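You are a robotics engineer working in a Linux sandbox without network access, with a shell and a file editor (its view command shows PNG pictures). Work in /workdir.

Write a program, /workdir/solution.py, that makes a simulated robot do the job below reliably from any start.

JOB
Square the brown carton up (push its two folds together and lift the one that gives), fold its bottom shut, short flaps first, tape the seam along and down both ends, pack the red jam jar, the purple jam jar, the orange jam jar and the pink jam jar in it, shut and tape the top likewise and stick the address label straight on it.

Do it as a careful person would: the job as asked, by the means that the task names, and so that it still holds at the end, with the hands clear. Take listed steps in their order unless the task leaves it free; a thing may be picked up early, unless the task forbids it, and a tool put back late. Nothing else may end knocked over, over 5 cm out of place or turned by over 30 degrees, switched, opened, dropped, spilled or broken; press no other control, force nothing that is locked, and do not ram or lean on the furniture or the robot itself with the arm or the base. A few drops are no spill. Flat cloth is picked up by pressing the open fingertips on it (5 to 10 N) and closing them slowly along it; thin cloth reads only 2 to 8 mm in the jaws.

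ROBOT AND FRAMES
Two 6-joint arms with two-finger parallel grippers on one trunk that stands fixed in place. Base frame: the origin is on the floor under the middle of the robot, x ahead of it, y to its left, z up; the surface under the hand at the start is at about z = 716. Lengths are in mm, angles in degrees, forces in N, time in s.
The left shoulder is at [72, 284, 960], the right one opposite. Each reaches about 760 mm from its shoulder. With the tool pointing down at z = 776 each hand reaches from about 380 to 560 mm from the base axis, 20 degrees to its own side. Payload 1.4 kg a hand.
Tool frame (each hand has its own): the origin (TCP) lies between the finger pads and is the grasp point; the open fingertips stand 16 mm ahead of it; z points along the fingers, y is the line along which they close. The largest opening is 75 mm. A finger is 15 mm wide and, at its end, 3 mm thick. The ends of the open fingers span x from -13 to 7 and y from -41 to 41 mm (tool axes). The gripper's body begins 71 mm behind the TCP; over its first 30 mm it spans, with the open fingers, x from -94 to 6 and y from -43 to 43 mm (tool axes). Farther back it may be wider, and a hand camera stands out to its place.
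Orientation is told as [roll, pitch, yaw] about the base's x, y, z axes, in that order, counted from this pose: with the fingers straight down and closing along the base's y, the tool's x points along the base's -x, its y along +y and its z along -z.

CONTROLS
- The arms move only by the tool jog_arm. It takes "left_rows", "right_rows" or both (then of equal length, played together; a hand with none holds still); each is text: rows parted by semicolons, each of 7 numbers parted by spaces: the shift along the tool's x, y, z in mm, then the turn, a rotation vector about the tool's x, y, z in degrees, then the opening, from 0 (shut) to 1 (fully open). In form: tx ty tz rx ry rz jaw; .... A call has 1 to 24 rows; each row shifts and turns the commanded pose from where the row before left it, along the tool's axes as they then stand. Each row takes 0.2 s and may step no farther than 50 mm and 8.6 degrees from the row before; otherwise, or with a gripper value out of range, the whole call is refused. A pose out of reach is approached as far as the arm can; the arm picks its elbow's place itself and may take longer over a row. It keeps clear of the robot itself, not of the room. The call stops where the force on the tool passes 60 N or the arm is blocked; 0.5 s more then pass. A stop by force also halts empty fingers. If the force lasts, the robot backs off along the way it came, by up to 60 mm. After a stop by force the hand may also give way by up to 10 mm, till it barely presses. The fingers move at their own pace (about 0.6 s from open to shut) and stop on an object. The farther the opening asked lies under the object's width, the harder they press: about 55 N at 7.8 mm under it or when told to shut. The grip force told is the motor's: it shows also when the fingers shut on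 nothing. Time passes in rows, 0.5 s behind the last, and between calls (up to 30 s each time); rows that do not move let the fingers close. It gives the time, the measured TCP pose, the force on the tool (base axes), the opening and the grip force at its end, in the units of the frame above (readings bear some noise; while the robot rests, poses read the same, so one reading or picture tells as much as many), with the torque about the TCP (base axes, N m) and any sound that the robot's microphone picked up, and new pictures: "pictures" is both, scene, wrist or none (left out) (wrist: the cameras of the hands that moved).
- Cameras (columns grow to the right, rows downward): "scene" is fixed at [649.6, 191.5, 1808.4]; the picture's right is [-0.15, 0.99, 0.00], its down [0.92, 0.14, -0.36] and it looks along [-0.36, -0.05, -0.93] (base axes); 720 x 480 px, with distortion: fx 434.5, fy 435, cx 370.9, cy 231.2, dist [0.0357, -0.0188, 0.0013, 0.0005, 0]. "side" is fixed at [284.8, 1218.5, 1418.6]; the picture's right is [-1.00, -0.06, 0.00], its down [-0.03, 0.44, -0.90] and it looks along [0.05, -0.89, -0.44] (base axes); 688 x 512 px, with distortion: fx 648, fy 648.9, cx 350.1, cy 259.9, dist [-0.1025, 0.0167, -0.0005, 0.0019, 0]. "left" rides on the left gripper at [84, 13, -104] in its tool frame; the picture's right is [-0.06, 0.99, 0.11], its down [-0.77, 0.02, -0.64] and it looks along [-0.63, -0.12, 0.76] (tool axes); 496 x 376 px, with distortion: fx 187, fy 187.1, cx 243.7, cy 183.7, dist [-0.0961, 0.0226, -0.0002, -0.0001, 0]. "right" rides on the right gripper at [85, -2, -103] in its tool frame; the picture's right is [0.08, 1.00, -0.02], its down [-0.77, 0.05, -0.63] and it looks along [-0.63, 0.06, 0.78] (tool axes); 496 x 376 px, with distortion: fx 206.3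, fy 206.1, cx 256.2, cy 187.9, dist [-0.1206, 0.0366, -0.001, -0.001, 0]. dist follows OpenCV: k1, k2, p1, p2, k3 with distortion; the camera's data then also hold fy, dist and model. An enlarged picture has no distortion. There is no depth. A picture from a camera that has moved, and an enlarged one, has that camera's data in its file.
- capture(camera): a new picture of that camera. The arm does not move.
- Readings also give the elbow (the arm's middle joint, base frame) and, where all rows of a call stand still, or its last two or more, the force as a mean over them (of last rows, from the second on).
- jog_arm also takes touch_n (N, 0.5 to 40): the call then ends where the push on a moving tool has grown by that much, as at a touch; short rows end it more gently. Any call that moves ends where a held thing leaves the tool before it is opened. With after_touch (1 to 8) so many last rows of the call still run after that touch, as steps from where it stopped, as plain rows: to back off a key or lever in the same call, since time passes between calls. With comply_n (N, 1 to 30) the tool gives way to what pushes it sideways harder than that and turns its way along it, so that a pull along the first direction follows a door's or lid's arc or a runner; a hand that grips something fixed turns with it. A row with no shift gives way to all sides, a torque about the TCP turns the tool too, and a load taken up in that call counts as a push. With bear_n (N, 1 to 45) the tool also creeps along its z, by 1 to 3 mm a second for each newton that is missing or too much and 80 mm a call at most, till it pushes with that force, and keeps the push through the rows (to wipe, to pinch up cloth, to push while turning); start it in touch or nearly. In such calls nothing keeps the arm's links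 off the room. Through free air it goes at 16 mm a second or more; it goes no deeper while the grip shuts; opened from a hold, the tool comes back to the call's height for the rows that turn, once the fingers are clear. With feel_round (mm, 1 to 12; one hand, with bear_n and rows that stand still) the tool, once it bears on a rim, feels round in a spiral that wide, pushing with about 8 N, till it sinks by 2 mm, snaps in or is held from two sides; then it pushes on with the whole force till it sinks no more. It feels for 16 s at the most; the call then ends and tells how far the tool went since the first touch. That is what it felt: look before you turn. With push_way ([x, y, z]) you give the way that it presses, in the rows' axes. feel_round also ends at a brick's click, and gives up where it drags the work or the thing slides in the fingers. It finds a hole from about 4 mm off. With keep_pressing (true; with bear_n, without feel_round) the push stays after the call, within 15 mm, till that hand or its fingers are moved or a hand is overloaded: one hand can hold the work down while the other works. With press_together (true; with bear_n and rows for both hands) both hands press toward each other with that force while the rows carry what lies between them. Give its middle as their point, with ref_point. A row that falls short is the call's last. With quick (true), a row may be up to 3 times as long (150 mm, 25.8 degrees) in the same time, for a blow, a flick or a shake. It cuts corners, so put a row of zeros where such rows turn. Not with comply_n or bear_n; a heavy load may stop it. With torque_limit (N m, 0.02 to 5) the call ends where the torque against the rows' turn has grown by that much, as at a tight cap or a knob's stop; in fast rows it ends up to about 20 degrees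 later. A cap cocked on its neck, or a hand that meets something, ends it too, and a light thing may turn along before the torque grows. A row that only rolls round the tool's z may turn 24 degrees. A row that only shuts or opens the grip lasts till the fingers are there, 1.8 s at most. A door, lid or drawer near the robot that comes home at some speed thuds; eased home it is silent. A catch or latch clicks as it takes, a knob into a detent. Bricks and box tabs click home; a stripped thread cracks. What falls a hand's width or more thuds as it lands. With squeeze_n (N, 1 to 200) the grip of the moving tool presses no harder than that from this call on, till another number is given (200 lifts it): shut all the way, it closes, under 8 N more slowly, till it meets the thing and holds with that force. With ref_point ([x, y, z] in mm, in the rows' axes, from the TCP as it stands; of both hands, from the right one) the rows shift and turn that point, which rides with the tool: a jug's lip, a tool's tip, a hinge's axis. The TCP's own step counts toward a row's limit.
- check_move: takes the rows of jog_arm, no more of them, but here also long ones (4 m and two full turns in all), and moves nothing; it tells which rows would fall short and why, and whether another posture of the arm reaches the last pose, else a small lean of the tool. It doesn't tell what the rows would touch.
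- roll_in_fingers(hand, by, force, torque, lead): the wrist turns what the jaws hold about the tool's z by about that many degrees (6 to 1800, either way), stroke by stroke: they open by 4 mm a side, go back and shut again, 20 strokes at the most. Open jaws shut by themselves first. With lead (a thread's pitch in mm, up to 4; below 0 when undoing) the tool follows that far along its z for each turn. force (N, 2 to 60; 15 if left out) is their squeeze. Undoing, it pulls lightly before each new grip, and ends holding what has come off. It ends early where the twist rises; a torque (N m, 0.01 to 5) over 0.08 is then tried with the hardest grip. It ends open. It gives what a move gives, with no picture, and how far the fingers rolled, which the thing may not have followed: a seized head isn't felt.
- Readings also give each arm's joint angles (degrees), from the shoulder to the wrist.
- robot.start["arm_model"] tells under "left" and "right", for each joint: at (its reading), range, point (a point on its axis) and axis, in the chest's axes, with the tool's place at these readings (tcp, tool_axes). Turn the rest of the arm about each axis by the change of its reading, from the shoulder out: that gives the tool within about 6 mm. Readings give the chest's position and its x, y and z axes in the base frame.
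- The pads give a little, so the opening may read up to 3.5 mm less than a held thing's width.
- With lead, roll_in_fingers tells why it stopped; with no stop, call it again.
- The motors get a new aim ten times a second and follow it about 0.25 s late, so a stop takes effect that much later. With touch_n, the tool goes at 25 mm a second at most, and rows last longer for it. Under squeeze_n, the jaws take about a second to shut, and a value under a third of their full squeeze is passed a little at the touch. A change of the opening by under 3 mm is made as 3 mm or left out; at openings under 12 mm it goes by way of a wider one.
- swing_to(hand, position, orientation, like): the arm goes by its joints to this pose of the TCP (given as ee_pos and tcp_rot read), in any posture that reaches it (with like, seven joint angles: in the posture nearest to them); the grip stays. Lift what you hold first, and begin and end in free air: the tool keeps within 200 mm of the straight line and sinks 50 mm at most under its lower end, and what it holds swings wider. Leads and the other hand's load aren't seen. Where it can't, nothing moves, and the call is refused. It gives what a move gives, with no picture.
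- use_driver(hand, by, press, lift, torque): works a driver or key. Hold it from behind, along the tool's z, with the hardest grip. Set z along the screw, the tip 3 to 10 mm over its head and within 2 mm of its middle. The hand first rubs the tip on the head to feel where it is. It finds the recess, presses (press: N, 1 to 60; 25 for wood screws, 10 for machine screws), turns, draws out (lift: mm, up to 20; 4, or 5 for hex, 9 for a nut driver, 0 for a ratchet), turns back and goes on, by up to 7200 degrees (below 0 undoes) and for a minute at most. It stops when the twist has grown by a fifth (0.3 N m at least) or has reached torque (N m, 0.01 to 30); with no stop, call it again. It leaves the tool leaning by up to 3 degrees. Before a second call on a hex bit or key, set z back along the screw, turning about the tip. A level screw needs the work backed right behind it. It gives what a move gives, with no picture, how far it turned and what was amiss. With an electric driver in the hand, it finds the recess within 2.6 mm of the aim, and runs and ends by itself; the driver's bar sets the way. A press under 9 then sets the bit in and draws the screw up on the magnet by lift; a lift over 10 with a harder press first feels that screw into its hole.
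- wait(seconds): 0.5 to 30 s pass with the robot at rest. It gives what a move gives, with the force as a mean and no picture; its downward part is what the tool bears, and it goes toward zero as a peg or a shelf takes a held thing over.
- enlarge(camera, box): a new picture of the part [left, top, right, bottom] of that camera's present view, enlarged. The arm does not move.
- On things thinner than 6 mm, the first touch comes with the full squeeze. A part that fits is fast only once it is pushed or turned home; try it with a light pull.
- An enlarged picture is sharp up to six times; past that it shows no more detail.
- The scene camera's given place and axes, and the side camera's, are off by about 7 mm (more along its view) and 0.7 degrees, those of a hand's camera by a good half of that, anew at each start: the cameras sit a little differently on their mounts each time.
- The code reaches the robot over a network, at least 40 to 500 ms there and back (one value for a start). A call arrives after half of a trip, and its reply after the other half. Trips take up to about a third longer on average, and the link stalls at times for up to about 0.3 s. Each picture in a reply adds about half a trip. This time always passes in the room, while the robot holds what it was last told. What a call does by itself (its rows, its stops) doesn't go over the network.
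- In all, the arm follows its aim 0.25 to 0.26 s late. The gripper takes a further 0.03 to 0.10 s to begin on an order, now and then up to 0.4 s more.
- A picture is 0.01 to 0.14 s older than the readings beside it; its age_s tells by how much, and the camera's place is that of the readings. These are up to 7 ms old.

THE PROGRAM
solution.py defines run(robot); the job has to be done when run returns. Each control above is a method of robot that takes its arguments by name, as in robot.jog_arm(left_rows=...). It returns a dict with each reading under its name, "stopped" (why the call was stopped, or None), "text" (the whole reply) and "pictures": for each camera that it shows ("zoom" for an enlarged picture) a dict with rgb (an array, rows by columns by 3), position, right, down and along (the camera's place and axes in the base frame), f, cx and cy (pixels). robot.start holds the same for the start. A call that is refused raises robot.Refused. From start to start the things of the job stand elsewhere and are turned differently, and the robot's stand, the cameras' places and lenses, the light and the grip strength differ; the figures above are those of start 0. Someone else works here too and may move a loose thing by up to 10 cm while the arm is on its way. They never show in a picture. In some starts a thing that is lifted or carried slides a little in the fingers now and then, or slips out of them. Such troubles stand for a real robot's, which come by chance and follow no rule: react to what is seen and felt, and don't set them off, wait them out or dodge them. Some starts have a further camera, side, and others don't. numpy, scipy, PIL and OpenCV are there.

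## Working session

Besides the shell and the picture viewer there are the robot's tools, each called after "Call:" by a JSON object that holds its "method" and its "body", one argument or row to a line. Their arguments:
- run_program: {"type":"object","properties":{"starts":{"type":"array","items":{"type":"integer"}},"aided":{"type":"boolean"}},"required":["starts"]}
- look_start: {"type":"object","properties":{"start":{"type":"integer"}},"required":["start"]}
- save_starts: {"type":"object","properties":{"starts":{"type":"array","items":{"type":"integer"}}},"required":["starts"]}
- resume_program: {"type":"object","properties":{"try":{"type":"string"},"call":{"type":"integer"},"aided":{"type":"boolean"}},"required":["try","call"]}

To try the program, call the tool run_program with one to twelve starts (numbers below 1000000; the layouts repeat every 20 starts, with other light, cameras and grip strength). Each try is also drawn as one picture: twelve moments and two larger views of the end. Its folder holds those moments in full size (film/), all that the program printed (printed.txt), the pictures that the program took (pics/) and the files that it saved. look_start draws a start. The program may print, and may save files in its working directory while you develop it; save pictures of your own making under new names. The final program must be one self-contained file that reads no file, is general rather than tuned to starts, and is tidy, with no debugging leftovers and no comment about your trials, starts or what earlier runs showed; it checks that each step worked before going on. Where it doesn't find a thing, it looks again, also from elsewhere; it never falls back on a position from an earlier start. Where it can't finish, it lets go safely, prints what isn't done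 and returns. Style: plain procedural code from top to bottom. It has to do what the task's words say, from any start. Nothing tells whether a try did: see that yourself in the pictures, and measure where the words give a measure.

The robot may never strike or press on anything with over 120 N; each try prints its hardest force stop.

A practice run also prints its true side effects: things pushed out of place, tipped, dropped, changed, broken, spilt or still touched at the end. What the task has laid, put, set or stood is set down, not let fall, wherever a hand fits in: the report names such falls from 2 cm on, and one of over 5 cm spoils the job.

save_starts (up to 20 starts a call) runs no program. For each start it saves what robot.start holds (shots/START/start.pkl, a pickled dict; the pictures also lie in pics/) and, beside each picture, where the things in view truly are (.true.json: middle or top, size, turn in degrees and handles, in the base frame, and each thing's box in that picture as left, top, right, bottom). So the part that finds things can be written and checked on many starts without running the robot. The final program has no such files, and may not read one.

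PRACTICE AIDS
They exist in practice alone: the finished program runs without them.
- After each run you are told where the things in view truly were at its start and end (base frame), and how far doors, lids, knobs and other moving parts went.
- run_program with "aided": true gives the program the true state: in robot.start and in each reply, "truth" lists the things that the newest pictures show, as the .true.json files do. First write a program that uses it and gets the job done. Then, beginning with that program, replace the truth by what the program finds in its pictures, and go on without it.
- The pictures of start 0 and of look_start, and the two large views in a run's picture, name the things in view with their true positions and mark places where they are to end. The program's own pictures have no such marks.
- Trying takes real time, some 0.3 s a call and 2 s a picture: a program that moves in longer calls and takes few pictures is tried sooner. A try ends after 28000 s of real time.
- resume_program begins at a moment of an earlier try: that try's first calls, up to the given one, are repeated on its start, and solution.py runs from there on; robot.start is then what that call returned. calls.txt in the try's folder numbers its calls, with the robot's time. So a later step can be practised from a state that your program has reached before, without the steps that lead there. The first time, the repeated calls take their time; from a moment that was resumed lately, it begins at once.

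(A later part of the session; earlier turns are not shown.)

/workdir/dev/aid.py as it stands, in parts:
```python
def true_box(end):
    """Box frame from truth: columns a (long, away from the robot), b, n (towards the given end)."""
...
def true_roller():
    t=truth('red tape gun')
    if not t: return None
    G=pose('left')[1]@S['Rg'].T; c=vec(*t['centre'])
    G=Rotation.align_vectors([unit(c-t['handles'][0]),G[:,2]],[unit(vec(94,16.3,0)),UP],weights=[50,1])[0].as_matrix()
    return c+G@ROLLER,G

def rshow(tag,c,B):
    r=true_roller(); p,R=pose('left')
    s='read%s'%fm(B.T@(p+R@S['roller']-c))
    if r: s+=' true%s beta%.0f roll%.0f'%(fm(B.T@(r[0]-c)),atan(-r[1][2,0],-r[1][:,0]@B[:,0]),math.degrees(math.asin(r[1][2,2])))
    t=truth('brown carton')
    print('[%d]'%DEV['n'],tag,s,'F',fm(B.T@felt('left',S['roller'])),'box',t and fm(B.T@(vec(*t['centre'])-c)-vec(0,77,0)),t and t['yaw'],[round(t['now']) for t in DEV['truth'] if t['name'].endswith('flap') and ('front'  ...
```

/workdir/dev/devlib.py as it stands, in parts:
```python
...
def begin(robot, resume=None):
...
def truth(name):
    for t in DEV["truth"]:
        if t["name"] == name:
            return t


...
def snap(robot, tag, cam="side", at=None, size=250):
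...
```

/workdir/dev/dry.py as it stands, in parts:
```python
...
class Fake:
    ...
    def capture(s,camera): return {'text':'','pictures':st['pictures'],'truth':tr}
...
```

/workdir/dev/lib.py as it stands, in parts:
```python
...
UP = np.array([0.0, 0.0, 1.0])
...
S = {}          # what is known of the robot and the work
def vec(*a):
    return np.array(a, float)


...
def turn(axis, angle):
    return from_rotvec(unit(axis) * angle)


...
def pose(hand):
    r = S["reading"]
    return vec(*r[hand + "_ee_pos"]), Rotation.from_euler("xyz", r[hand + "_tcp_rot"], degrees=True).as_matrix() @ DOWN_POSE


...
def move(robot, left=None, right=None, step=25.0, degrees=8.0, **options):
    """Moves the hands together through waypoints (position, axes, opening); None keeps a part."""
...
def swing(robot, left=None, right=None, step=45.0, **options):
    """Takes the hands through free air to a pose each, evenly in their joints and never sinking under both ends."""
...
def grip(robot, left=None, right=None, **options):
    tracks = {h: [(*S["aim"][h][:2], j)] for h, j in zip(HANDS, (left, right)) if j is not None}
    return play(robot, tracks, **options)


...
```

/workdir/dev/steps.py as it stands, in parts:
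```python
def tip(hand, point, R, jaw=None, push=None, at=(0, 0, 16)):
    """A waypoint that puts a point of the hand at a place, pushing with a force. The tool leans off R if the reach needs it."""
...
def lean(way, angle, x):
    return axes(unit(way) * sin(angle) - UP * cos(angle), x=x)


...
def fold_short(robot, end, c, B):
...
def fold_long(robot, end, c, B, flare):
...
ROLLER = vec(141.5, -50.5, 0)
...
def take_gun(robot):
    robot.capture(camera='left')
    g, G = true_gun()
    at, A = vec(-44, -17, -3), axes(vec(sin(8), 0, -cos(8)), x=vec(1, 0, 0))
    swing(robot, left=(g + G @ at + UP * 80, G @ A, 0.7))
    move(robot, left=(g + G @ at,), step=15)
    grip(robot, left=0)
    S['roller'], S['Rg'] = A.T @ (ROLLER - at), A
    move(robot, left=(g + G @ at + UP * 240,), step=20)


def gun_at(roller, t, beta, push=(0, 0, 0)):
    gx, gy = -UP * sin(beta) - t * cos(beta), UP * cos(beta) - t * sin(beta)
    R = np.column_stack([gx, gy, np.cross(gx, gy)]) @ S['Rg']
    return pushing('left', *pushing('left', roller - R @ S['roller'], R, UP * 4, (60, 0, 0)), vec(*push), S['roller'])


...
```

View /workdir/out/a.png

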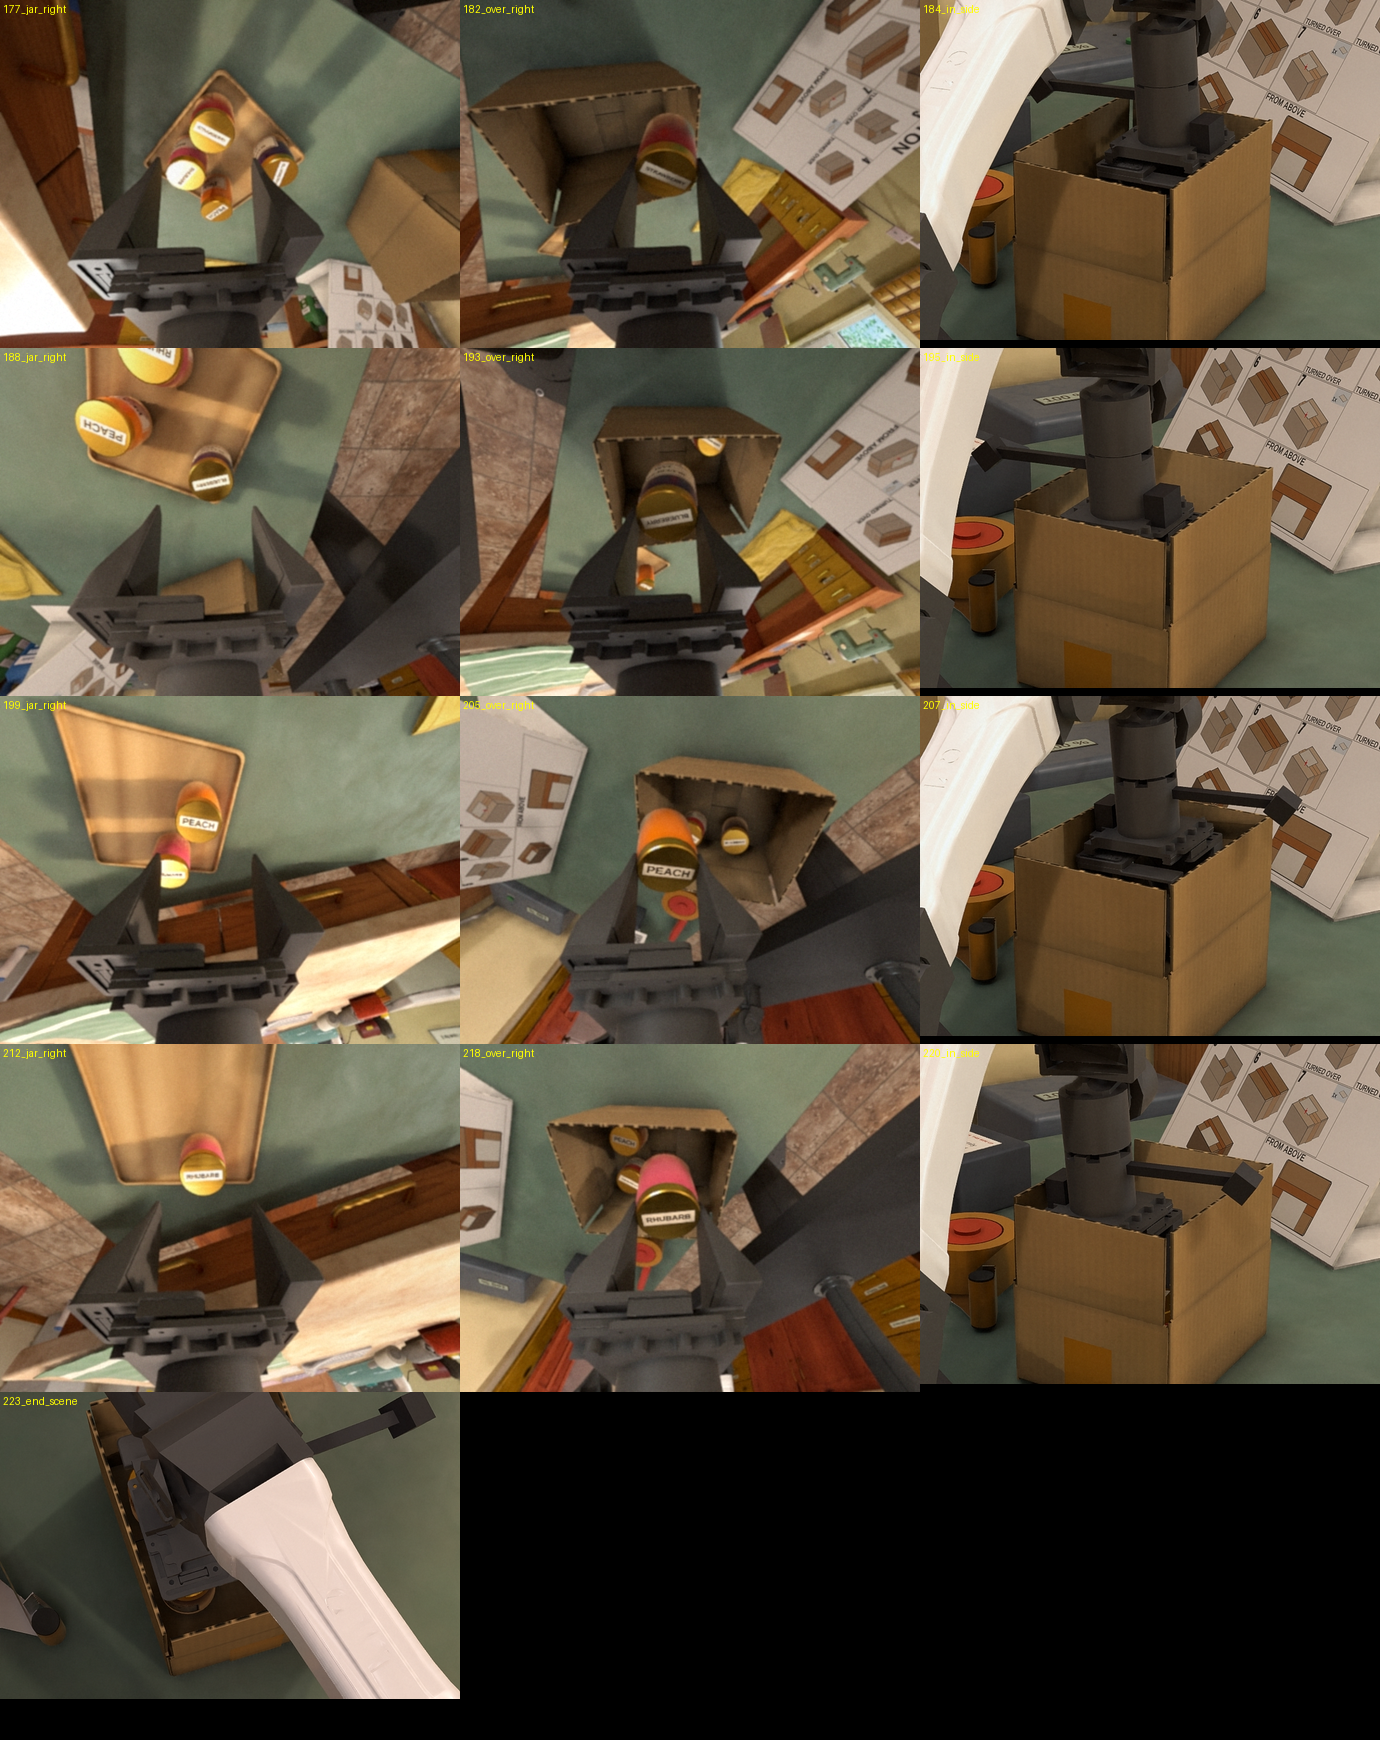

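```bash
cd /workdir && cat >> dev/steps.py <<'EOF'


def tape(robot, end, c, B):
    a, b, _ = B.T
    def offs():
        robot.capture(camera='left')
        r = true_roller(); p, R = pose('left')
        return r[0] - (p + R @ S['roller'])
    off = vec(0, 0, 0)
    g = lambda x, z, beta, f=(0, 0, 0), y=0: gun_at(c + B @ vec(x, y, z) - off, a, beta, B @ vec(*f))
    swing(robot, left=g(-60, 100, 78, y=170), step=25)
    move(robot, left=[g(-100, 90, 82, y=60), g(-130, 80, 82)], step=15)
    rshow('near', c, B); off = offs()
    assert not move(robot, left=[g(-130, 5, 82), g(-115.5, 5, 82, (5, 0, 0))], step=8)
    rshow('press', c, B)
    move(robot, left=[g(-115.5, 40, 82, (5, 0, 0.5)), g(-115.5, 50, 82, (3, 0, 0.5)), g(-112, 64, 82, (0.5, 0, 0.5)), g(-95, 64, 82, (0.5, 0, 0)),
                      g(-92, 62, 82, (0.5, 0, -6)), g(-20, 62, 76, (0.5, 0, -6))], step=6)
    rshow('half', c, B)
    w = turn(UP, 78) @ a
    p, R = pose('right'); h = p + R @ vec(-10, 0, 7)
    H = lambda x, y, z, f: tip('right', h + B @ vec(x, y, z), lean(w, 48, w), 0.0, -UP * f, (-10, 0, 7))
    move(robot, right=[H(0, 0, 0, 0), H(0, 0, 15, 0), H(-30, -55, 15, 0), H(-30, -55, 0, 0), H(-30, -55, 0, 14)], step=8)
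    move(robot, left=[g(x, 62, beta, (0.5, 0, -6)) for x, beta in ((30, 65), (70, 48), (100, 32))], step=10, degrees=3)
    rshow('along', c, B); off = offs()
    move(robot, left=[g(115, 62, 30, (0.5, 0, -2)), g(128, 58, 30, (0.5, 0, 0)), g(128, 38, 30), g(115.5, 35, 32, (-6, 0, -0.5)), g(115.5, -3, 32, (-6, 0, -0.5))], step=8)
    rshow('wall', c, B)
    move(robot, left=g(115.5, -3, 54, (-6, 0, -0.5)), step=8, degrees=3)
    move(robot, left=[g(115.5, 5, 50), g(140, 10, 45), g(140, 100, 45)], step=8)
    p, R = pose('right')
    move(robot, right=[(p, R), tip('right', p + UP * 70 - b * 50, R)], step=12)
    move(robot, left=g(20, 150, 60, y=170), step=25)


def put_gun(robot):
    p, R, _ = S['rest']
    swing(robot, left=(p + UP * 200, R), step=25)
    move(robot, left=(p, R), step=15)
    grip(robot, left=0.7)
    move(robot, left=(p + UP * 150,))
EOF
python3 - <<'EOF'
s=open('/workdir/dev/steps.py').read()
s=s.replace("    S['roller'], S['Rg'] = A.T @ (ROLLER - at), A\n","    S['roller'], S['Rg'], S['rest'] = A.T @ (ROLLER - at), A, S['aim']['left']\n")
open('/workdir/dev/steps.py','w').write(s)
EOF
cat > dev/e13.py <<'EOF'
def run(robot):
    robot=begin(robot,('052_start8',222))
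    robot.capture(camera='scene')
    c,B=true_box('top')
    fold_short(robot,'top',c,B)
    robot.capture(camera='scene')
    c,B=true_box('top')
    fold_long(robot,'top',c,B,0)
    c,B=true_box('top')
    swing(robot,left=(vec(330,300,900),lean(vec(1,0,0),10,vec(0,-1,0))))
    take_gun(robot)
    tape(robot,'top',c,B)
    put_gun(robot)
    snap(robot,'end','side',c,200)
EOF
./mk dev/aid.py dev/steps.py dev/e13.py
```

```text
(no output)
```

Call:
{"method": "resume_program", "body": {
  "try": "052_start8",
  "call": 222,
  "aided": true
}}

```text
start 8: the program crashed; ended at 656 s after 26 calls; force stops 0; side effects: jam carton front top is still touched; jam carton back top is still touched; picture: runs/053_start8/film.png
truly, at the start (base frame, mm): brown carton middle [490.0, 56.0, 728.0], turned -92.0 degrees; jam jar middle [404.0, -410.0, 764.0], turned 81.0 degrees; brown carton inside top [448.0, 58.0, 805.0], turned -92.0 degrees; jam jar middle [425.0, -314.0, 764.0], turned 14.0 degrees; jam jar middle [522.0, -363.0, 764.0], turned -23.0 degrees; jam jar middle [469.0, -422.0, 764.0], turned -18.0 degrees; address label middle [417.0, 453.0, 802.0], turned -76.0 degrees; hand towel middle [326.0, -770.0, 887.0], its own corners [[190.0, -1007.0, 887.0], [488.0, -983.0, 887.0], [457.0, -541.0, 887.0], [159.0, -565.0, 887.0]], 100% lying open; soap bar drawer middle [352.0, -704.0, 782.0], slid to 0.0 (shut 0.0, open 270.0); label feeder middle [442.0, 459.0, 764.0], turned -76.0 degrees; red tape gun middle [457.0, 305.0, 755.0], turned -5.0 degrees; jar tray middle [469.0, -369.0, 733.0], turned -112.0 degrees; brown carton left bottom flap middle [408.0, 84.0, 735.0], turned to 0.0 degrees (shut 90.0, open 0.0)
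truly, at the end (base frame, mm): brown carton middle [388.0, 61.0, 776.0], turned 30.0 degrees; jam jar middle [452.0, 54.0, 766.0], turned 1.0 degrees; jam jar middle [381.0, 12.0, 766.0], turned -135.0 degrees; jam jar middle [487.0, -9.0, 766.0], turned -164.0 degrees; jam jar middle [414.0, -51.0, 766.0], turned -146.0 degrees; address label middle [417.0, 453.0, 802.0], turned -76.0 degrees; brown carton right top flap middle [478.0, 27.0, 821.0], turned to 90.0 degrees (shut 90.0, open 0.0); brown carton front top flap middle [407.0, 28.0, 824.0], turned to 90.3 degrees (shut 90.0, open 0.0); brown carton back top flap middle [441.0, -41.0, 826.0], turned to 88.4 degrees (shut 90.0, open 0.0); brown carton right wall middle [512.0, 45.0, 776.0], turned to 92.1 degrees (shut 90.0, open 0.0); brown carton left top flap middle [370.0, -40.0, 821.0], turned to 90.0 degrees (shut 90.0, open 0.0); brown carton back wall middle [461.0, -74.0, 776.0], turned to 87.9 degrees (shut 90.0, open 0.0); brown carton right bottom flap middle [478.0, 27.0, 732.0], turned to 89.7 degrees (shut 90.0, open 0.0); brown carton front bottom flap middle [407.0, 28.0, 728.0], turned to 90.0 degrees (shut 90.0, open 0.0); brown carton back bottom flap middle [441.0, -41.0, 728.0], turned to 90.0 degrees (shut 90.0, open 0.0); brown carton left bottom flap middle [370.0, -40.0, 732.0], turned to 89.7 degrees (shut 90.0, open 0.0)
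truly, parts that move: soap bar drawer slides from 0 (shut) to 270 (open) mm: 0 at the start, 0 to 0 on the way, 0 at the end; brown carton left bottom flap turns from 90 (shut) to 0 (open) degrees: 0 at the start, 0 to 89.9 on the way, 89.7 at the end; brown carton back top flap turns from 90 (shut) to 0 (open) degrees: 0.9 at the start, 0.9 to 90.3 on the way, 88.4 at the end; brown carton front top flap turns from 90 (shut) to 0 (open) degrees: 1.2 at the start, -0.1 to 90.3 on the way, 90.3 at the end; brown carton right top flap turns from 90 (shut) to 0 (open) degrees: 0.1 at the start, -0.7 to 94.8 on the way, 90 at the end; brown carton left top flap turns from 90 (shut) to 0 (open) degrees: 0.1 at the start, 0.1 to 104.7 on the way, 90 at the end; brown carton back wall turns from 90 (shut) to 0 (open) degrees: 87.9 at the start, 87.9 to 87.9 on the way, 87.9 at the end; brown carton left wall turns from 90 (shut) to 0 (open) degrees: 92.1 at the start, 92.1 to 92.1 on the way, 92.1 at the end
[225 607s/174s] short box(424,-7,776) az30 t0 | fbf=90 lbf=90 rbf=90 ltf=42 rtf=39 bw=88 lw=92 rw=92  L(429,24,875) F(-2,-3,-4) g75 R(379,-45,863) F(0,1,-1) g0
[226 609s/179s] short box(424,-7,776) az30 t0 | bbf=90 fbf=90 lbf=90 ltf=84 rtf=81 bw=88 lw=92 rw=92  L(408,14,829) F(2,-2,-9) g74 R(394,-37,821) F(-1,-1,-3) g0
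[229 613s/187s] one hand box(424,-7,776) az30 t0 | bbf=90 fbf=90 lbf=90 rbf=90 ltf=102 rtf=93 bw=88 lw=92  L(405,13,812) F(-1,0,-8) g75 R(342,-68,929) F(-2,-1,2) g0
   [231] the left forearm leant on something, up to 16 N
   !! ARMS call 233 9 / 12 -2
[233 621s/204s] right box(424,-7,776) az30 t0 | bbf=90 fbf=90 lbf=90 rbf=90 btf=41 ltf=105 rtf=94 bw=88 lw=92  L(405,13,810) F(1,-2,-7) g75 R(448,-46,870) F(-2,5,-4) g0
   !! ARMS call 234 0 / 28 7
[236 628s/217s] out box(424,-6,776) az30 t0 | bbf=90 lbf=90 btf=90 ltf=90 rtf=90 bw=88 lw=92 rw=92  L(369,92,889) F(2,-5,-5) g0 R(438,-31,830) F(-0,2,-7) g0
[237 632s/225s] left box(424,-7,776) az30 t0 | bbf=90 fbf=90 btf=90 ftf=90 ltf=90 rtf=90 bw=88 lw=92 rw=92  L(399,29,824) F(2,-7,-12) g0 R(439,-31,829) F(0,2,-9) g0
[245 651s/260s] straddle box(424,-7,776) az30 t0 | bbf=90 fbf=90 rbf=90 btf=88 ftf=90 ltf=90 rtf=90 bw=88 lw=92 rw=92  L(399,29,823) F(2,-7,-16) g0 R(450,18,833) F(0,4,-14) g0
[246 653s/263s] held box(424,-7,776) az30 t0 | bbf=90 fbf=90 lbf=90 rbf=90 btf=88 ftf=90 ltf=90 rtf=90 bw=88 rw=92  L(381,66,904) F(1,-2,-1) g0 R(450,18,833) F(0,4,-14) g0
Traceback (most recent call last):
  File "solution.py", line 706, in run
    take_gun(robot)
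    ~~~~~~~~^^^^^^^
  File "solution.py", line 578, in take_gun
    g, G = true_gun()
           ~~~~~~~~^^
  File "solution.py", line 560, in true_gun
    return vec(*t['centre']) - UP * 5, turn(UP, t['yaw'])
                ~^^^^^^^^^^
TypeError: 'NoneType' object is not subscriptable
```

```bash
cd /workdir && ./v 3 460
```

```text
(no output)
```

View /workdir/out/a.png

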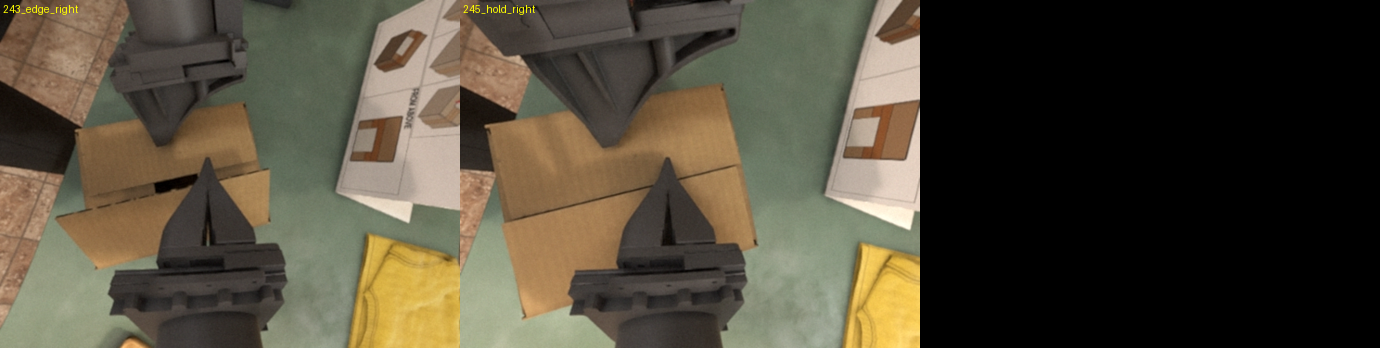

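```bash
cd /workdir && cat > dev/e13.py <<'EOF'
def true_gun():
    return vec(335,272,750),turn(UP,-77)
def run(robot):
    robot=begin(robot,('053_start8',246))
    robot.capture(camera='scene')
    c,B=true_box('top')
    take_gun(robot)
    tape(robot,'top',c,B)
    put_gun(robot)
    snap(robot,'end','side',c,200)
    swing(robot,left=tip('left',vec(330,430,900),lean(vec(1,.25,0),45,vec(0,0,-1)),1.0))
    snap(robot,'label','left')
    snap(robot,'label','scene',vec(417,453,800),130)
    snap(robot,'label','side',vec(417,453,800),130)
    print(truth('address label'))
EOF
./mk dev/aid.py dev/steps.py dev/e13.py
```

```text
(no output)
```

Call:
{"method": "resume_program", "body": {
  "try": "053_start8",
  "call": 246,
  "aided": true
}}

```text
start 8: the program ran to its end; ended at 737 s after 32 calls; force stops 0; side effects: none; picture: runs/054_start8/film.png
truly, at the start (base frame, mm): brown carton middle [490.0, 56.0, 728.0], turned -92.0 degrees; jam jar middle [404.0, -410.0, 764.0], turned 81.0 degrees; brown carton inside top [448.0, 58.0, 805.0], turned -92.0 degrees; jam jar middle [425.0, -314.0, 764.0], turned 14.0 degrees; jam jar middle [522.0, -363.0, 764.0], turned -23.0 degrees; jam jar middle [469.0, -422.0, 764.0], turned -18.0 degrees; address label middle [417.0, 453.0, 802.0], turned -76.0 degrees; hand towel middle [326.0, -770.0, 887.0], its own corners [[190.0, -1007.0, 887.0], [488.0, -983.0, 887.0], [457.0, -541.0, 887.0], [159.0, -565.0, 887.0]], 100% lying open; soap bar drawer middle [352.0, -704.0, 782.0], slid to 0.0 (shut 0.0, open 270.0); label feeder middle [442.0, 459.0, 764.0], turned -76.0 degrees; red tape gun middle [457.0, 305.0, 755.0], turned -5.0 degrees; jar tray middle [469.0, -369.0, 733.0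], turned -112.0 degrees; brown carton left bottom flap middle [408.0, 84.0, 735.0], turned to 0.0 degrees (shut 90.0, open 0.0)
truly, at the end (base frame, mm): brown carton middle [388.0, 61.0, 776.0], turned 30.0 degrees; jam jar middle [415.0, -51.0, 766.0], turned -146.0 degrees; address label middle [417.0, 453.0, 802.0], turned -76.0 degrees; brown carton back top flap middle [441.0, -41.0, 825.0], turned to 89.9 degrees (shut 90.0, open 0.0); brown carton back wall middle [461.0, -74.0, 776.0], turned to 87.9 degrees (shut 90.0, open 0.0); brown carton right top flap middle [478.0, 27.0, 821.0], turned to 89.9 degrees (shut 90.0, open 0.0); brown carton left top flap middle [370.0, -40.0, 821.0], turned to 89.9 degrees (shut 90.0, open 0.0); brown carton front top flap middle [407.0, 28.0, 824.0], turned to 90.2 degrees (shut 90.0, open 0.0); brown carton back bottom flap middle [441.0, -41.0, 728.0], turned to 90.0 degrees (shut 90.0, open 0.0); brown carton right wall middle [512.0, 45.0, 776.0], turned to 92.1 degrees (shut 90.0, open 0.0); label feeder middle [442.0, 459.0, 764.0], turned -76.0 degrees; brown carton left wall middle [336.0, -58.0, 776.0], turned to 92.1 degrees (shut 90.0, open 0.0); red tape gun middle [321.0, 265.0, 755.0], turned -81.0 degrees; jar tray middle [469.0, -369.0, 733.0], turned -111.0 degrees
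truly, parts that move: soap bar drawer slides from 0 (shut) to 270 (open) mm: 0 at the start, 0 to 0 on the way, 0 at the end; brown carton left bottom flap turns from 90 (shut) to 0 (open) degrees: 0 at the start, 0 to 89.7 on the way, 89.7 at the end; brown carton back top flap turns from 90 (shut) to 0 (open) degrees: 0.9 at the start, 0.9 to 90.3 on the way, 89.9 at the end; brown carton left top flap turns from 90 (shut) to 0 (open) degrees: 0.1 at the start, 0.1 to 104.7 on the way, 89.9 at the end; brown carton front top flap turns from 90 (shut) to 0 (open) degrees: 1.2 at the start, -0.1 to 90.3 on the way, 90.2 at the end; brown carton right top flap turns from 90 (shut) to 0 (open) degrees: -0.7 at the start, -0.7 to 94.8 on the way, 89.9 at the end; brown carton back wall turns from 90 (shut) to 0 (open) degrees: 87.9 at the start, 87.9 to 87.9 on the way, 87.9 at the end; brown carton left wall turns from 90 (shut) to 0 (open) degrees: 92.1 at the start, 92.1 to 92.1 on the way, 92.1 at the end
[254] near read(-128,9,82) true(-125,1,87) beta87 roll-2 F (-1,-7,-2) box (3,-0,-0) 30.0 [90, 88, 90] []
   [256] heard: rip
[256] press read(-116,12,2) true(-117,5,9) beta87 roll-2 F (4,-7,-3) box (3,-0,-0) 30.0 [90, 88, 90] []
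   [257] heard: rip
   [258] heard: rip, rip, rip
[258] half read(-28,15,56) true(-25,5,62) beta80 roll-2 F (-0,-3,-5) box (3,-0,-0) 30.0 [90, 90, 90] []
   [261] heard: rip, rip, rip
   [262] heard: rip, rip
[262] along read(95,9,69) true(92,-1,62) beta37 roll-1 F (1,0,-4) box (3,-0,-0) 30.0 [90, 90, 90] []
   [264] heard: rip, rip
[264] wall read(111,18,12) true(116,7,2) beta38 roll-1 F (-5,-1,3) box (3,-0,-0) 30.0 [90, 90, 90] []
   [265] heard: snap, rip, snap
{'name': 'address label', 'centre': [417.0, 453.0, 802.0], 'size': [76.0, 114.0, 0.0], 'yaw': -76.0, 'tilt': 0, 'foot_top_z': [801.0, 802.0]}
```

```bash
cd /workdir && ./v 2 600
```

```text
(no output)
```

View /workdir/out/a.png

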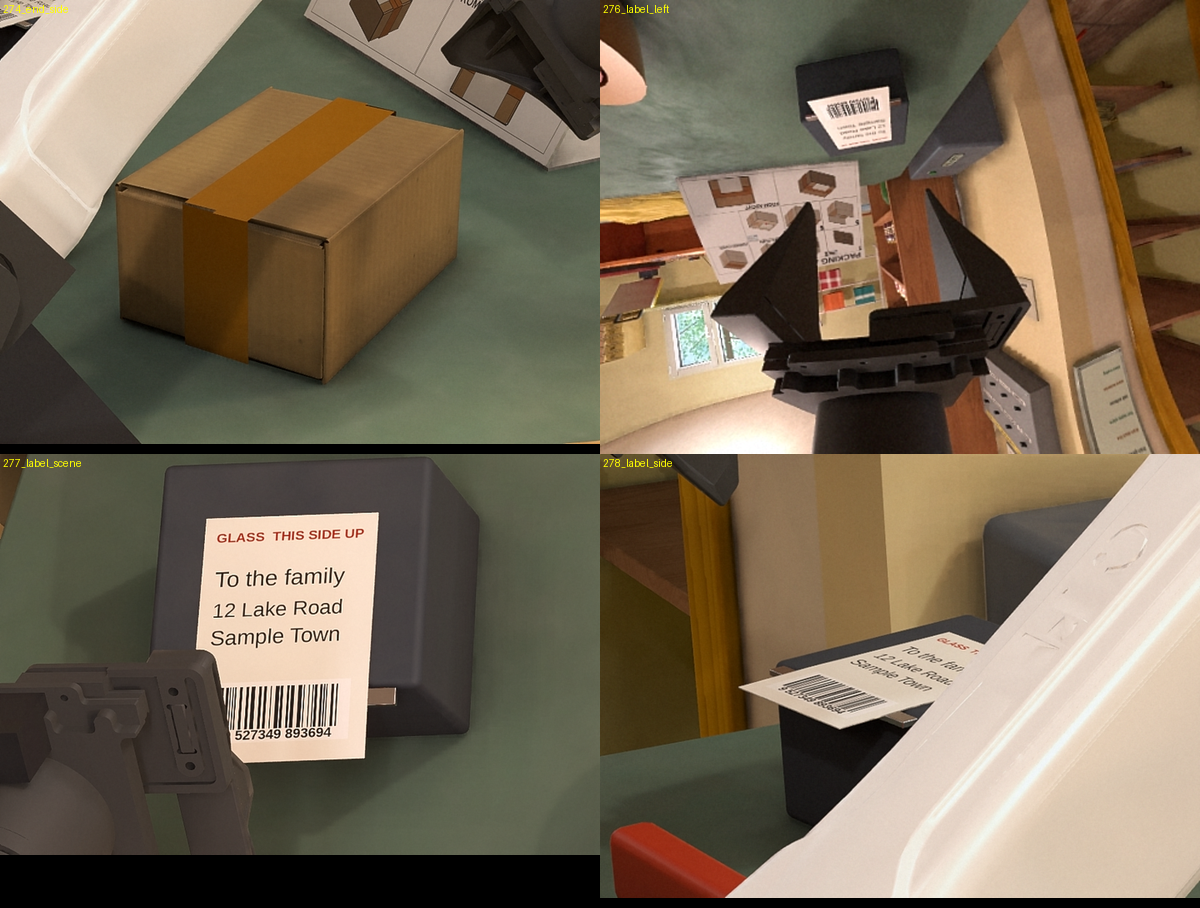

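```bash
cd /workdir && ls && wc -l dev/*.py && cat dev/lib.py
```

```text
__pycache__
dev
mk
out
pics
runs
shots
solution.py
start0
v
   40 dev/aid.py
   11 dev/beam.py
   32 dev/coll.py
  104 dev/devlib.py
   46 dev/dry.py
   36 dev/e1.py
   17 dev/e10.py
   18 dev/e11.py
   18 dev/e12.py
   15 dev/e13.py
   36 dev/e2.py
   26 dev/e3.py
   28 dev/e4.py
   24 dev/e5.py
   26 dev/e6.py
   34 dev/e7.py
   22 dev/e8.py
   13 dev/e9.py
   31 dev/fit1.py
   18 dev/fit2.py
    8 dev/g.py
   12 dev/geo.py
   18 dev/grid.py
   14 dev/gun0.py
  249 dev/lib.py
   12 dev/m.py
   23 dev/maps.py
   12 dev/mont.py
   24 dev/s1.py
   37 dev/s2.py
   19 dev/s3.py
   12 dev/s4.py
   13 dev/s5.py
   22 dev/s6.py
  302 dev/steps.py
   17 dev/stiff.py
    7 dev/tl.py
 1396 total
import math
import re
import numpy as np
import cv2
from scipy.spatial.transform import Rotation

HANDS = ("left", "right")
UP = np.array([0.0, 0.0, 1.0])
DOWN_POSE = np.diag([-1.0, 1.0, -1.0])
BASE = {"left": np.array([60.0, 300.0, 960.0]), "right": np.array([60.0, -300.0, 960.0])}
LIMITS = np.array([[-140, 140], [-88, 118], [16, 175], [-88, 88], [2, 178], [-118, 118]], float)
SPRINGS = np.array([80, 80, 80, 10, 10, 10], float)     # N m per radian of the soft joints
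S = {}          # what is known of the robot and the work


def vec(*a):
    return np.array(a, float)


def unit(v):
    v = np.asarray(v, float)
    return v / math.sqrt(v @ v)


def sin(a):
    return math.sin(math.radians(a))


def cos(a):
    return math.cos(math.radians(a))


def atan(y, x):
    return math.degrees(math.atan2(y, x))


def wrap(a, period=360.0):
    return (a + period / 2) % period - period / 2


def turn(axis, angle):
    return from_rotvec(unit(axis) * angle)


def rotvec(R):
    return np.degrees(Rotation.from_matrix(R).as_rotvec())


def from_rotvec(v):
    return cv2.Rodrigues(np.radians(v))[0]


def axes(z, x=None, y=None):
    """Tool axes with the fingers along z and the tool's x (or y) nearest to the given way."""
    z = unit(z)
    if x is None:
        x = np.cross(y, z)
    x = unit(x - z * np.dot(x, z))
    return np.column_stack([x, np.cross(z, x), z])


def joints(hand, p, R):
    """Joint angles for a tool pose, and the smallest margin (degrees) to their limits."""
    w = p - 166.3 * R[:, 2] - 44.0 * R[:, 0] - BASE[hand]
    q1 = atan(w[1], w[0])
    A = turn(UP, -q1) @ R
    z = A[:, 2]
    pitch = atan(-z[0], -z[2])
    side = -math.degrees(math.asin(np.clip(z[1], -1, 1)))
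    B = (turn((0, 1, 0), pitch) @ turn((-1, 0, 0), side) @ DOWN_POSE).T @ A
    r = math.hypot(w[0], w[1]) - 20 + 74 * sin(pitch)
    h = w[2] + 74 * cos(pitch)
    d = math.hypot(r, h)
    bend = math.degrees(math.acos(np.clip((d * d - 264 ** 2 - 252.24 ** 2) / (2 * 264 * 252.24), -1, 1)))
    q2 = atan(r, h) - atan(252.24 * sin(bend), 264 + 252.24 * cos(bend))
    q3 = bend + 13.76
    q = vec(q1, q2, q3, 180 + pitch - q2 - q3, 90 + side, atan(B[1, 0], B[0, 0]))
    margin = min((q - LIMITS[:, 0]).min(), (LIMITS[:, 1] - q).min())
    return q, margin - max(0.0, d - 516)


def forward(hand, q):
    pitch = q[1] + q[2] + q[3] - 180
    fore = q[1] + q[2] - 13.76
    r = 20 + 264 * sin(q[1]) + 252.24 * sin(fore) - 74 * sin(pitch)
    h = 264 * cos(q[1]) + 252.24 * cos(fore) - 74 * cos(pitch)
    R = turn(UP, q[0]) @ turn((0, 1, 0), pitch) @ turn((-1, 0, 0), q[4] - 90) @ DOWN_POSE @ turn(UP, q[5])
    return BASE[hand] + vec(r * cos(q[0]), r * sin(q[0]), h) + 166.3 * R[:, 2] + 44 * R[:, 0], R


HAND_BALLS = np.array([(0, 0, 4, 10), (-10, 0, -20, 18), (-16, 0, -46, 23), (-48, 0, -44, 22), (-78, 0, -56, 22),
                       (-12, 26, -75, 19), (-12, -26, -75, 19), (-76, 26, -75, 19), (-76, -26, -75, 19),
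                       (-44, 0, -105, 32), (-44, 0, -140, 31), (-44, 0, -172, 31),
                       (25, 0, -118, 10), (55, 0, -118, 10), (91, 0, -116, 20)], float)


def balls(hand, p, R):
    """Balls (x, y, z, radius) that cover the hand, wrist and forearm at a tool pose."""
    q = joints(hand, p, R)[0]
    A = turn(UP, q[0]) @ turn((0, 1, 0), q[1] + q[2] + q[3] - 180)
    w = p - 166.3 * R[:, 2] - 44.0 * R[:, 0]
    elbow = BASE[hand] + turn(UP, q[0]) @ vec(20 + 264 * sin(q[1]), 0, 264 * cos(q[1]))
    knuckle = w + 74 * A[:, 2]
    arm = [(*(w + 62 * A[:, 0]), 36), (*(w + 45 * A[:, 0] + 50 * A[:, 2]), 32), (*knuckle, 40)]
    arm += [(*(knuckle + t * (elbow - knuckle)), 36) for t in (0.25, 0.5, 0.75, 1.0)]
    return np.vstack([np.column_stack([p + HAND_BALLS[:, :3] @ R.T, HAND_BALLS[:, 3]]), arm])


def box_gap(spheres, middle, A, half):
    """The least distance from the balls to a box."""
    d = np.abs((spheres[:, :3] - middle) @ A) - half
    return float((np.linalg.norm(np.maximum(d, 0), axis=1) + np.minimum(d.max(axis=1), 0) - spheres[:, 3]).min())


def beam_gap(spheres):
    return box_gap(spheres, vec(30, 0, 862), np.eye(3), vec(140, 410, 32))


def jacobian(hand, q, at):
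    """Metres per radian that a point of the tool moves with each joint."""
    p, R = forward(hand, q)
    near = [forward(hand, q + 0.01 * e) for e in np.eye(6)]
    return np.array([p2 + R2 @ at - p - R @ at for p2, R2 in near]).T / 1000 / math.radians(0.01)


def pushing(hand, p, R, push, at=(0.0, 0.0, 16.0)):
    """The pose to ask for so that the soft arm stands at (p, R) while a point of the tool pushes with a force."""
    q = joints(hand, p, R)[0]
    return forward(hand, q + np.degrees(jacobian(hand, q, vec(*at)).T @ push / SPRINGS))


def felt(hand, at=(0.0, 0.0, 16.0)):
    """The force with which a point of the tool pushes, from how far the joints give."""
    q = joints(hand, *pose(hand))[0]
    give = np.radians(joints(hand, *S["aim"][hand][:2])[0] - q)
    return np.linalg.lstsq(jacobian(hand, q, vec(*at)).T / SPRINGS[:, None], give, rcond=None)[0]


def pose(hand):
    r = S["reading"]
    return vec(*r[hand + "_ee_pos"]), Rotation.from_euler("xyz", r[hand + "_tcp_rot"], degrees=True).as_matrix() @ DOWN_POSE


def force(hand):
    return vec(*S["reading"][hand + "_ft_force"])


def gap(hand):
    return S["reading"][hand + "_finger_gap"]


def play(robot, tracks, **options):
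    """Sends poses (one a row and hand) in calls of 24 rows. Tells why it stopped, or None."""
    n = max(len(t) for t in tracks.values())
    calls = -(-n // 24)
    size = -(-n // calls)
    for first in range(0, n, size):
        rows, sent = {}, {}
        for hand, track in tracks.items():
            p, R, _ = S["aim"][hand]
            sent[hand] = [S["aim"][hand]]
            text = []
            for i in range(first, min(n, first + size)):
                goal, G, jaw = track[min(i, len(track) - 1)]
                step = np.round(np.r_[R.T @ (goal - p), rotvec(R.T @ G)], 3)
                p, R = p + R @ step[:3], R @ from_rotvec(step[3:])
                sent[hand].append((p, R, jaw))
                text.append(" ".join("%.3f" % v for v in (*step, jaw)))
            rows[hand + "_rows"] = ";".join(text)
        S["reading"] = reply = robot.jog_arm(**rows, **options)
        short = {h: reply[k] for h in HANDS for k in reply if k.startswith(h + " hand out of reach")}
        stop = reply["stopped"] or " ".join(short.values()) or None
        found = re.search(r"row (\d+)", stop or "")
        for hand, poses in sent.items():
            row = min(max(int(found.group(1)), 1), len(poses) - 1) if found else len(poses) - 1
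            (a, A, _), (b, B, jaw) = poses[row - 1], poses[row]
            length = max(np.linalg.norm(b - a), 1e-3)
            part = 1.0
            if reply["stopped"]:
                part = float(np.dot(pose(hand)[0] - a, b - a)) / length ** 2
            elif hand in short:
                missing = re.search(r"short by ([\d.]+)", short[hand])
                part = max(0.0, 1 - float(missing.group(1)) / length) if missing else 0.0
            S["aim"][hand] = (a + part * (b - a), A @ from_rotvec(np.clip(part, 0, 1) * rotvec(A.T @ B)), jaw)
            if stop and "measured one" in stop:
                S["aim"][hand] = (*pose(hand), jaw)
        after_call(reply)  #DEV
        if stop:
            return stop
    return None


def move(robot, left=None, right=None, step=25.0, degrees=8.0, **options):
    """Moves the hands together through waypoints (position, axes, opening); None keeps a part."""
    ways = {h: w if isinstance(w, list) else [w] for h, w in zip(HANDS, (left, right)) if w is not None}
    tracks = {h: [] for h in ways}
    last = {h: S["aim"][h] for h in ways}
    for i in range(max(len(w) for w in ways.values())):
        goals = {}
        for h, w in ways.items():
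            way = (*w[min(i, len(w) - 1)], None, None)
            goals[h] = tuple(old if new is None else new for old, new in zip(last[h], way))
        n = max(1, *(math.ceil(max(np.linalg.norm(g[0] - last[h][0]) / step,
                                   np.linalg.norm(rotvec(last[h][1].T @ g[1])) / degrees) - 1e-6) for h, g in goals.items()))
        for h, (p, R, jaw) in goals.items():
            a, A, _ = last[h]
            spin = rotvec(A.T @ R)
            tracks[h] += [(a + (p - a) * k / n, A @ from_rotvec(spin * k / n), jaw) for k in range(1, n + 1)]
        last = goals
    check_tracks(tracks)  #DEV
    return play(robot, tracks, **options)


def swing(robot, left=None, right=None, step=45.0, **options):
    """Takes the hands through free air to a pose each, evenly in their joints and never sinking under both ends."""
    goals = {h: tuple(o if n is None else n for o, n in zip(S["aim"][h], (*g, None, None)))
             for h, g in zip(HANDS, (left, right)) if g is not None}
    ends = {h: (joints(h, *S["aim"][h][:2])[0], joints(h, *g[:2])[0]) for h, g in goals.items()}
    for n in range(2, 200):
        tracks, fine = {}, True
        for h, (a, b) in ends.items():
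            track = [S["aim"][h]]
            for k in range(1, n + 1):
                p, R = forward(h, a + (b - a) * k / n) if k < n else goals[h][:2]
                p = vec(p[0], p[1], max(p[2], min(track[0][0][2], goals[h][0][2])))
                fine &= np.linalg.norm(p - track[-1][0]) <= step and np.linalg.norm(rotvec(track[-1][1].T @ R)) <= 8.4
                track.append((p, R, goals[h][2]))
            tracks[h] = track[1:]
        if fine:
            break
    check_tracks(tracks)  #DEV
    return play(robot, tracks, **options)


def grip(robot, left=None, right=None, **options):
    tracks = {h: [(*S["aim"][h][:2], j)] for h, j in zip(HANDS, (left, right)) if j is not None}
    return play(robot, tracks, **options)


def project(cam, points):
    """Pixels of base-frame points in a picture."""
    d = np.atleast_2d(points) - cam["position"]
    x, y = d @ cam["right"] / (d @ cam["along"]), d @ cam["down"] / (d @ cam["along"])
    if "dist" in cam:
        k1, k2, p1, p2, k3 = cam["dist"]
        r = x * x + y * y
        g = 1 + r * (k1 + r * (k2 + r * k3))
        x, y = x * g + 2 * p1 * x * y + p2 * (r + 2 * x * x), y * g + p1 * (r + 2 * y * y) + 2 * p2 * x * y
    return np.column_stack([cam["cx"] + cam["f"] * x, cam["cy"] + cam.get("fy", cam["f"]) * y])
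```

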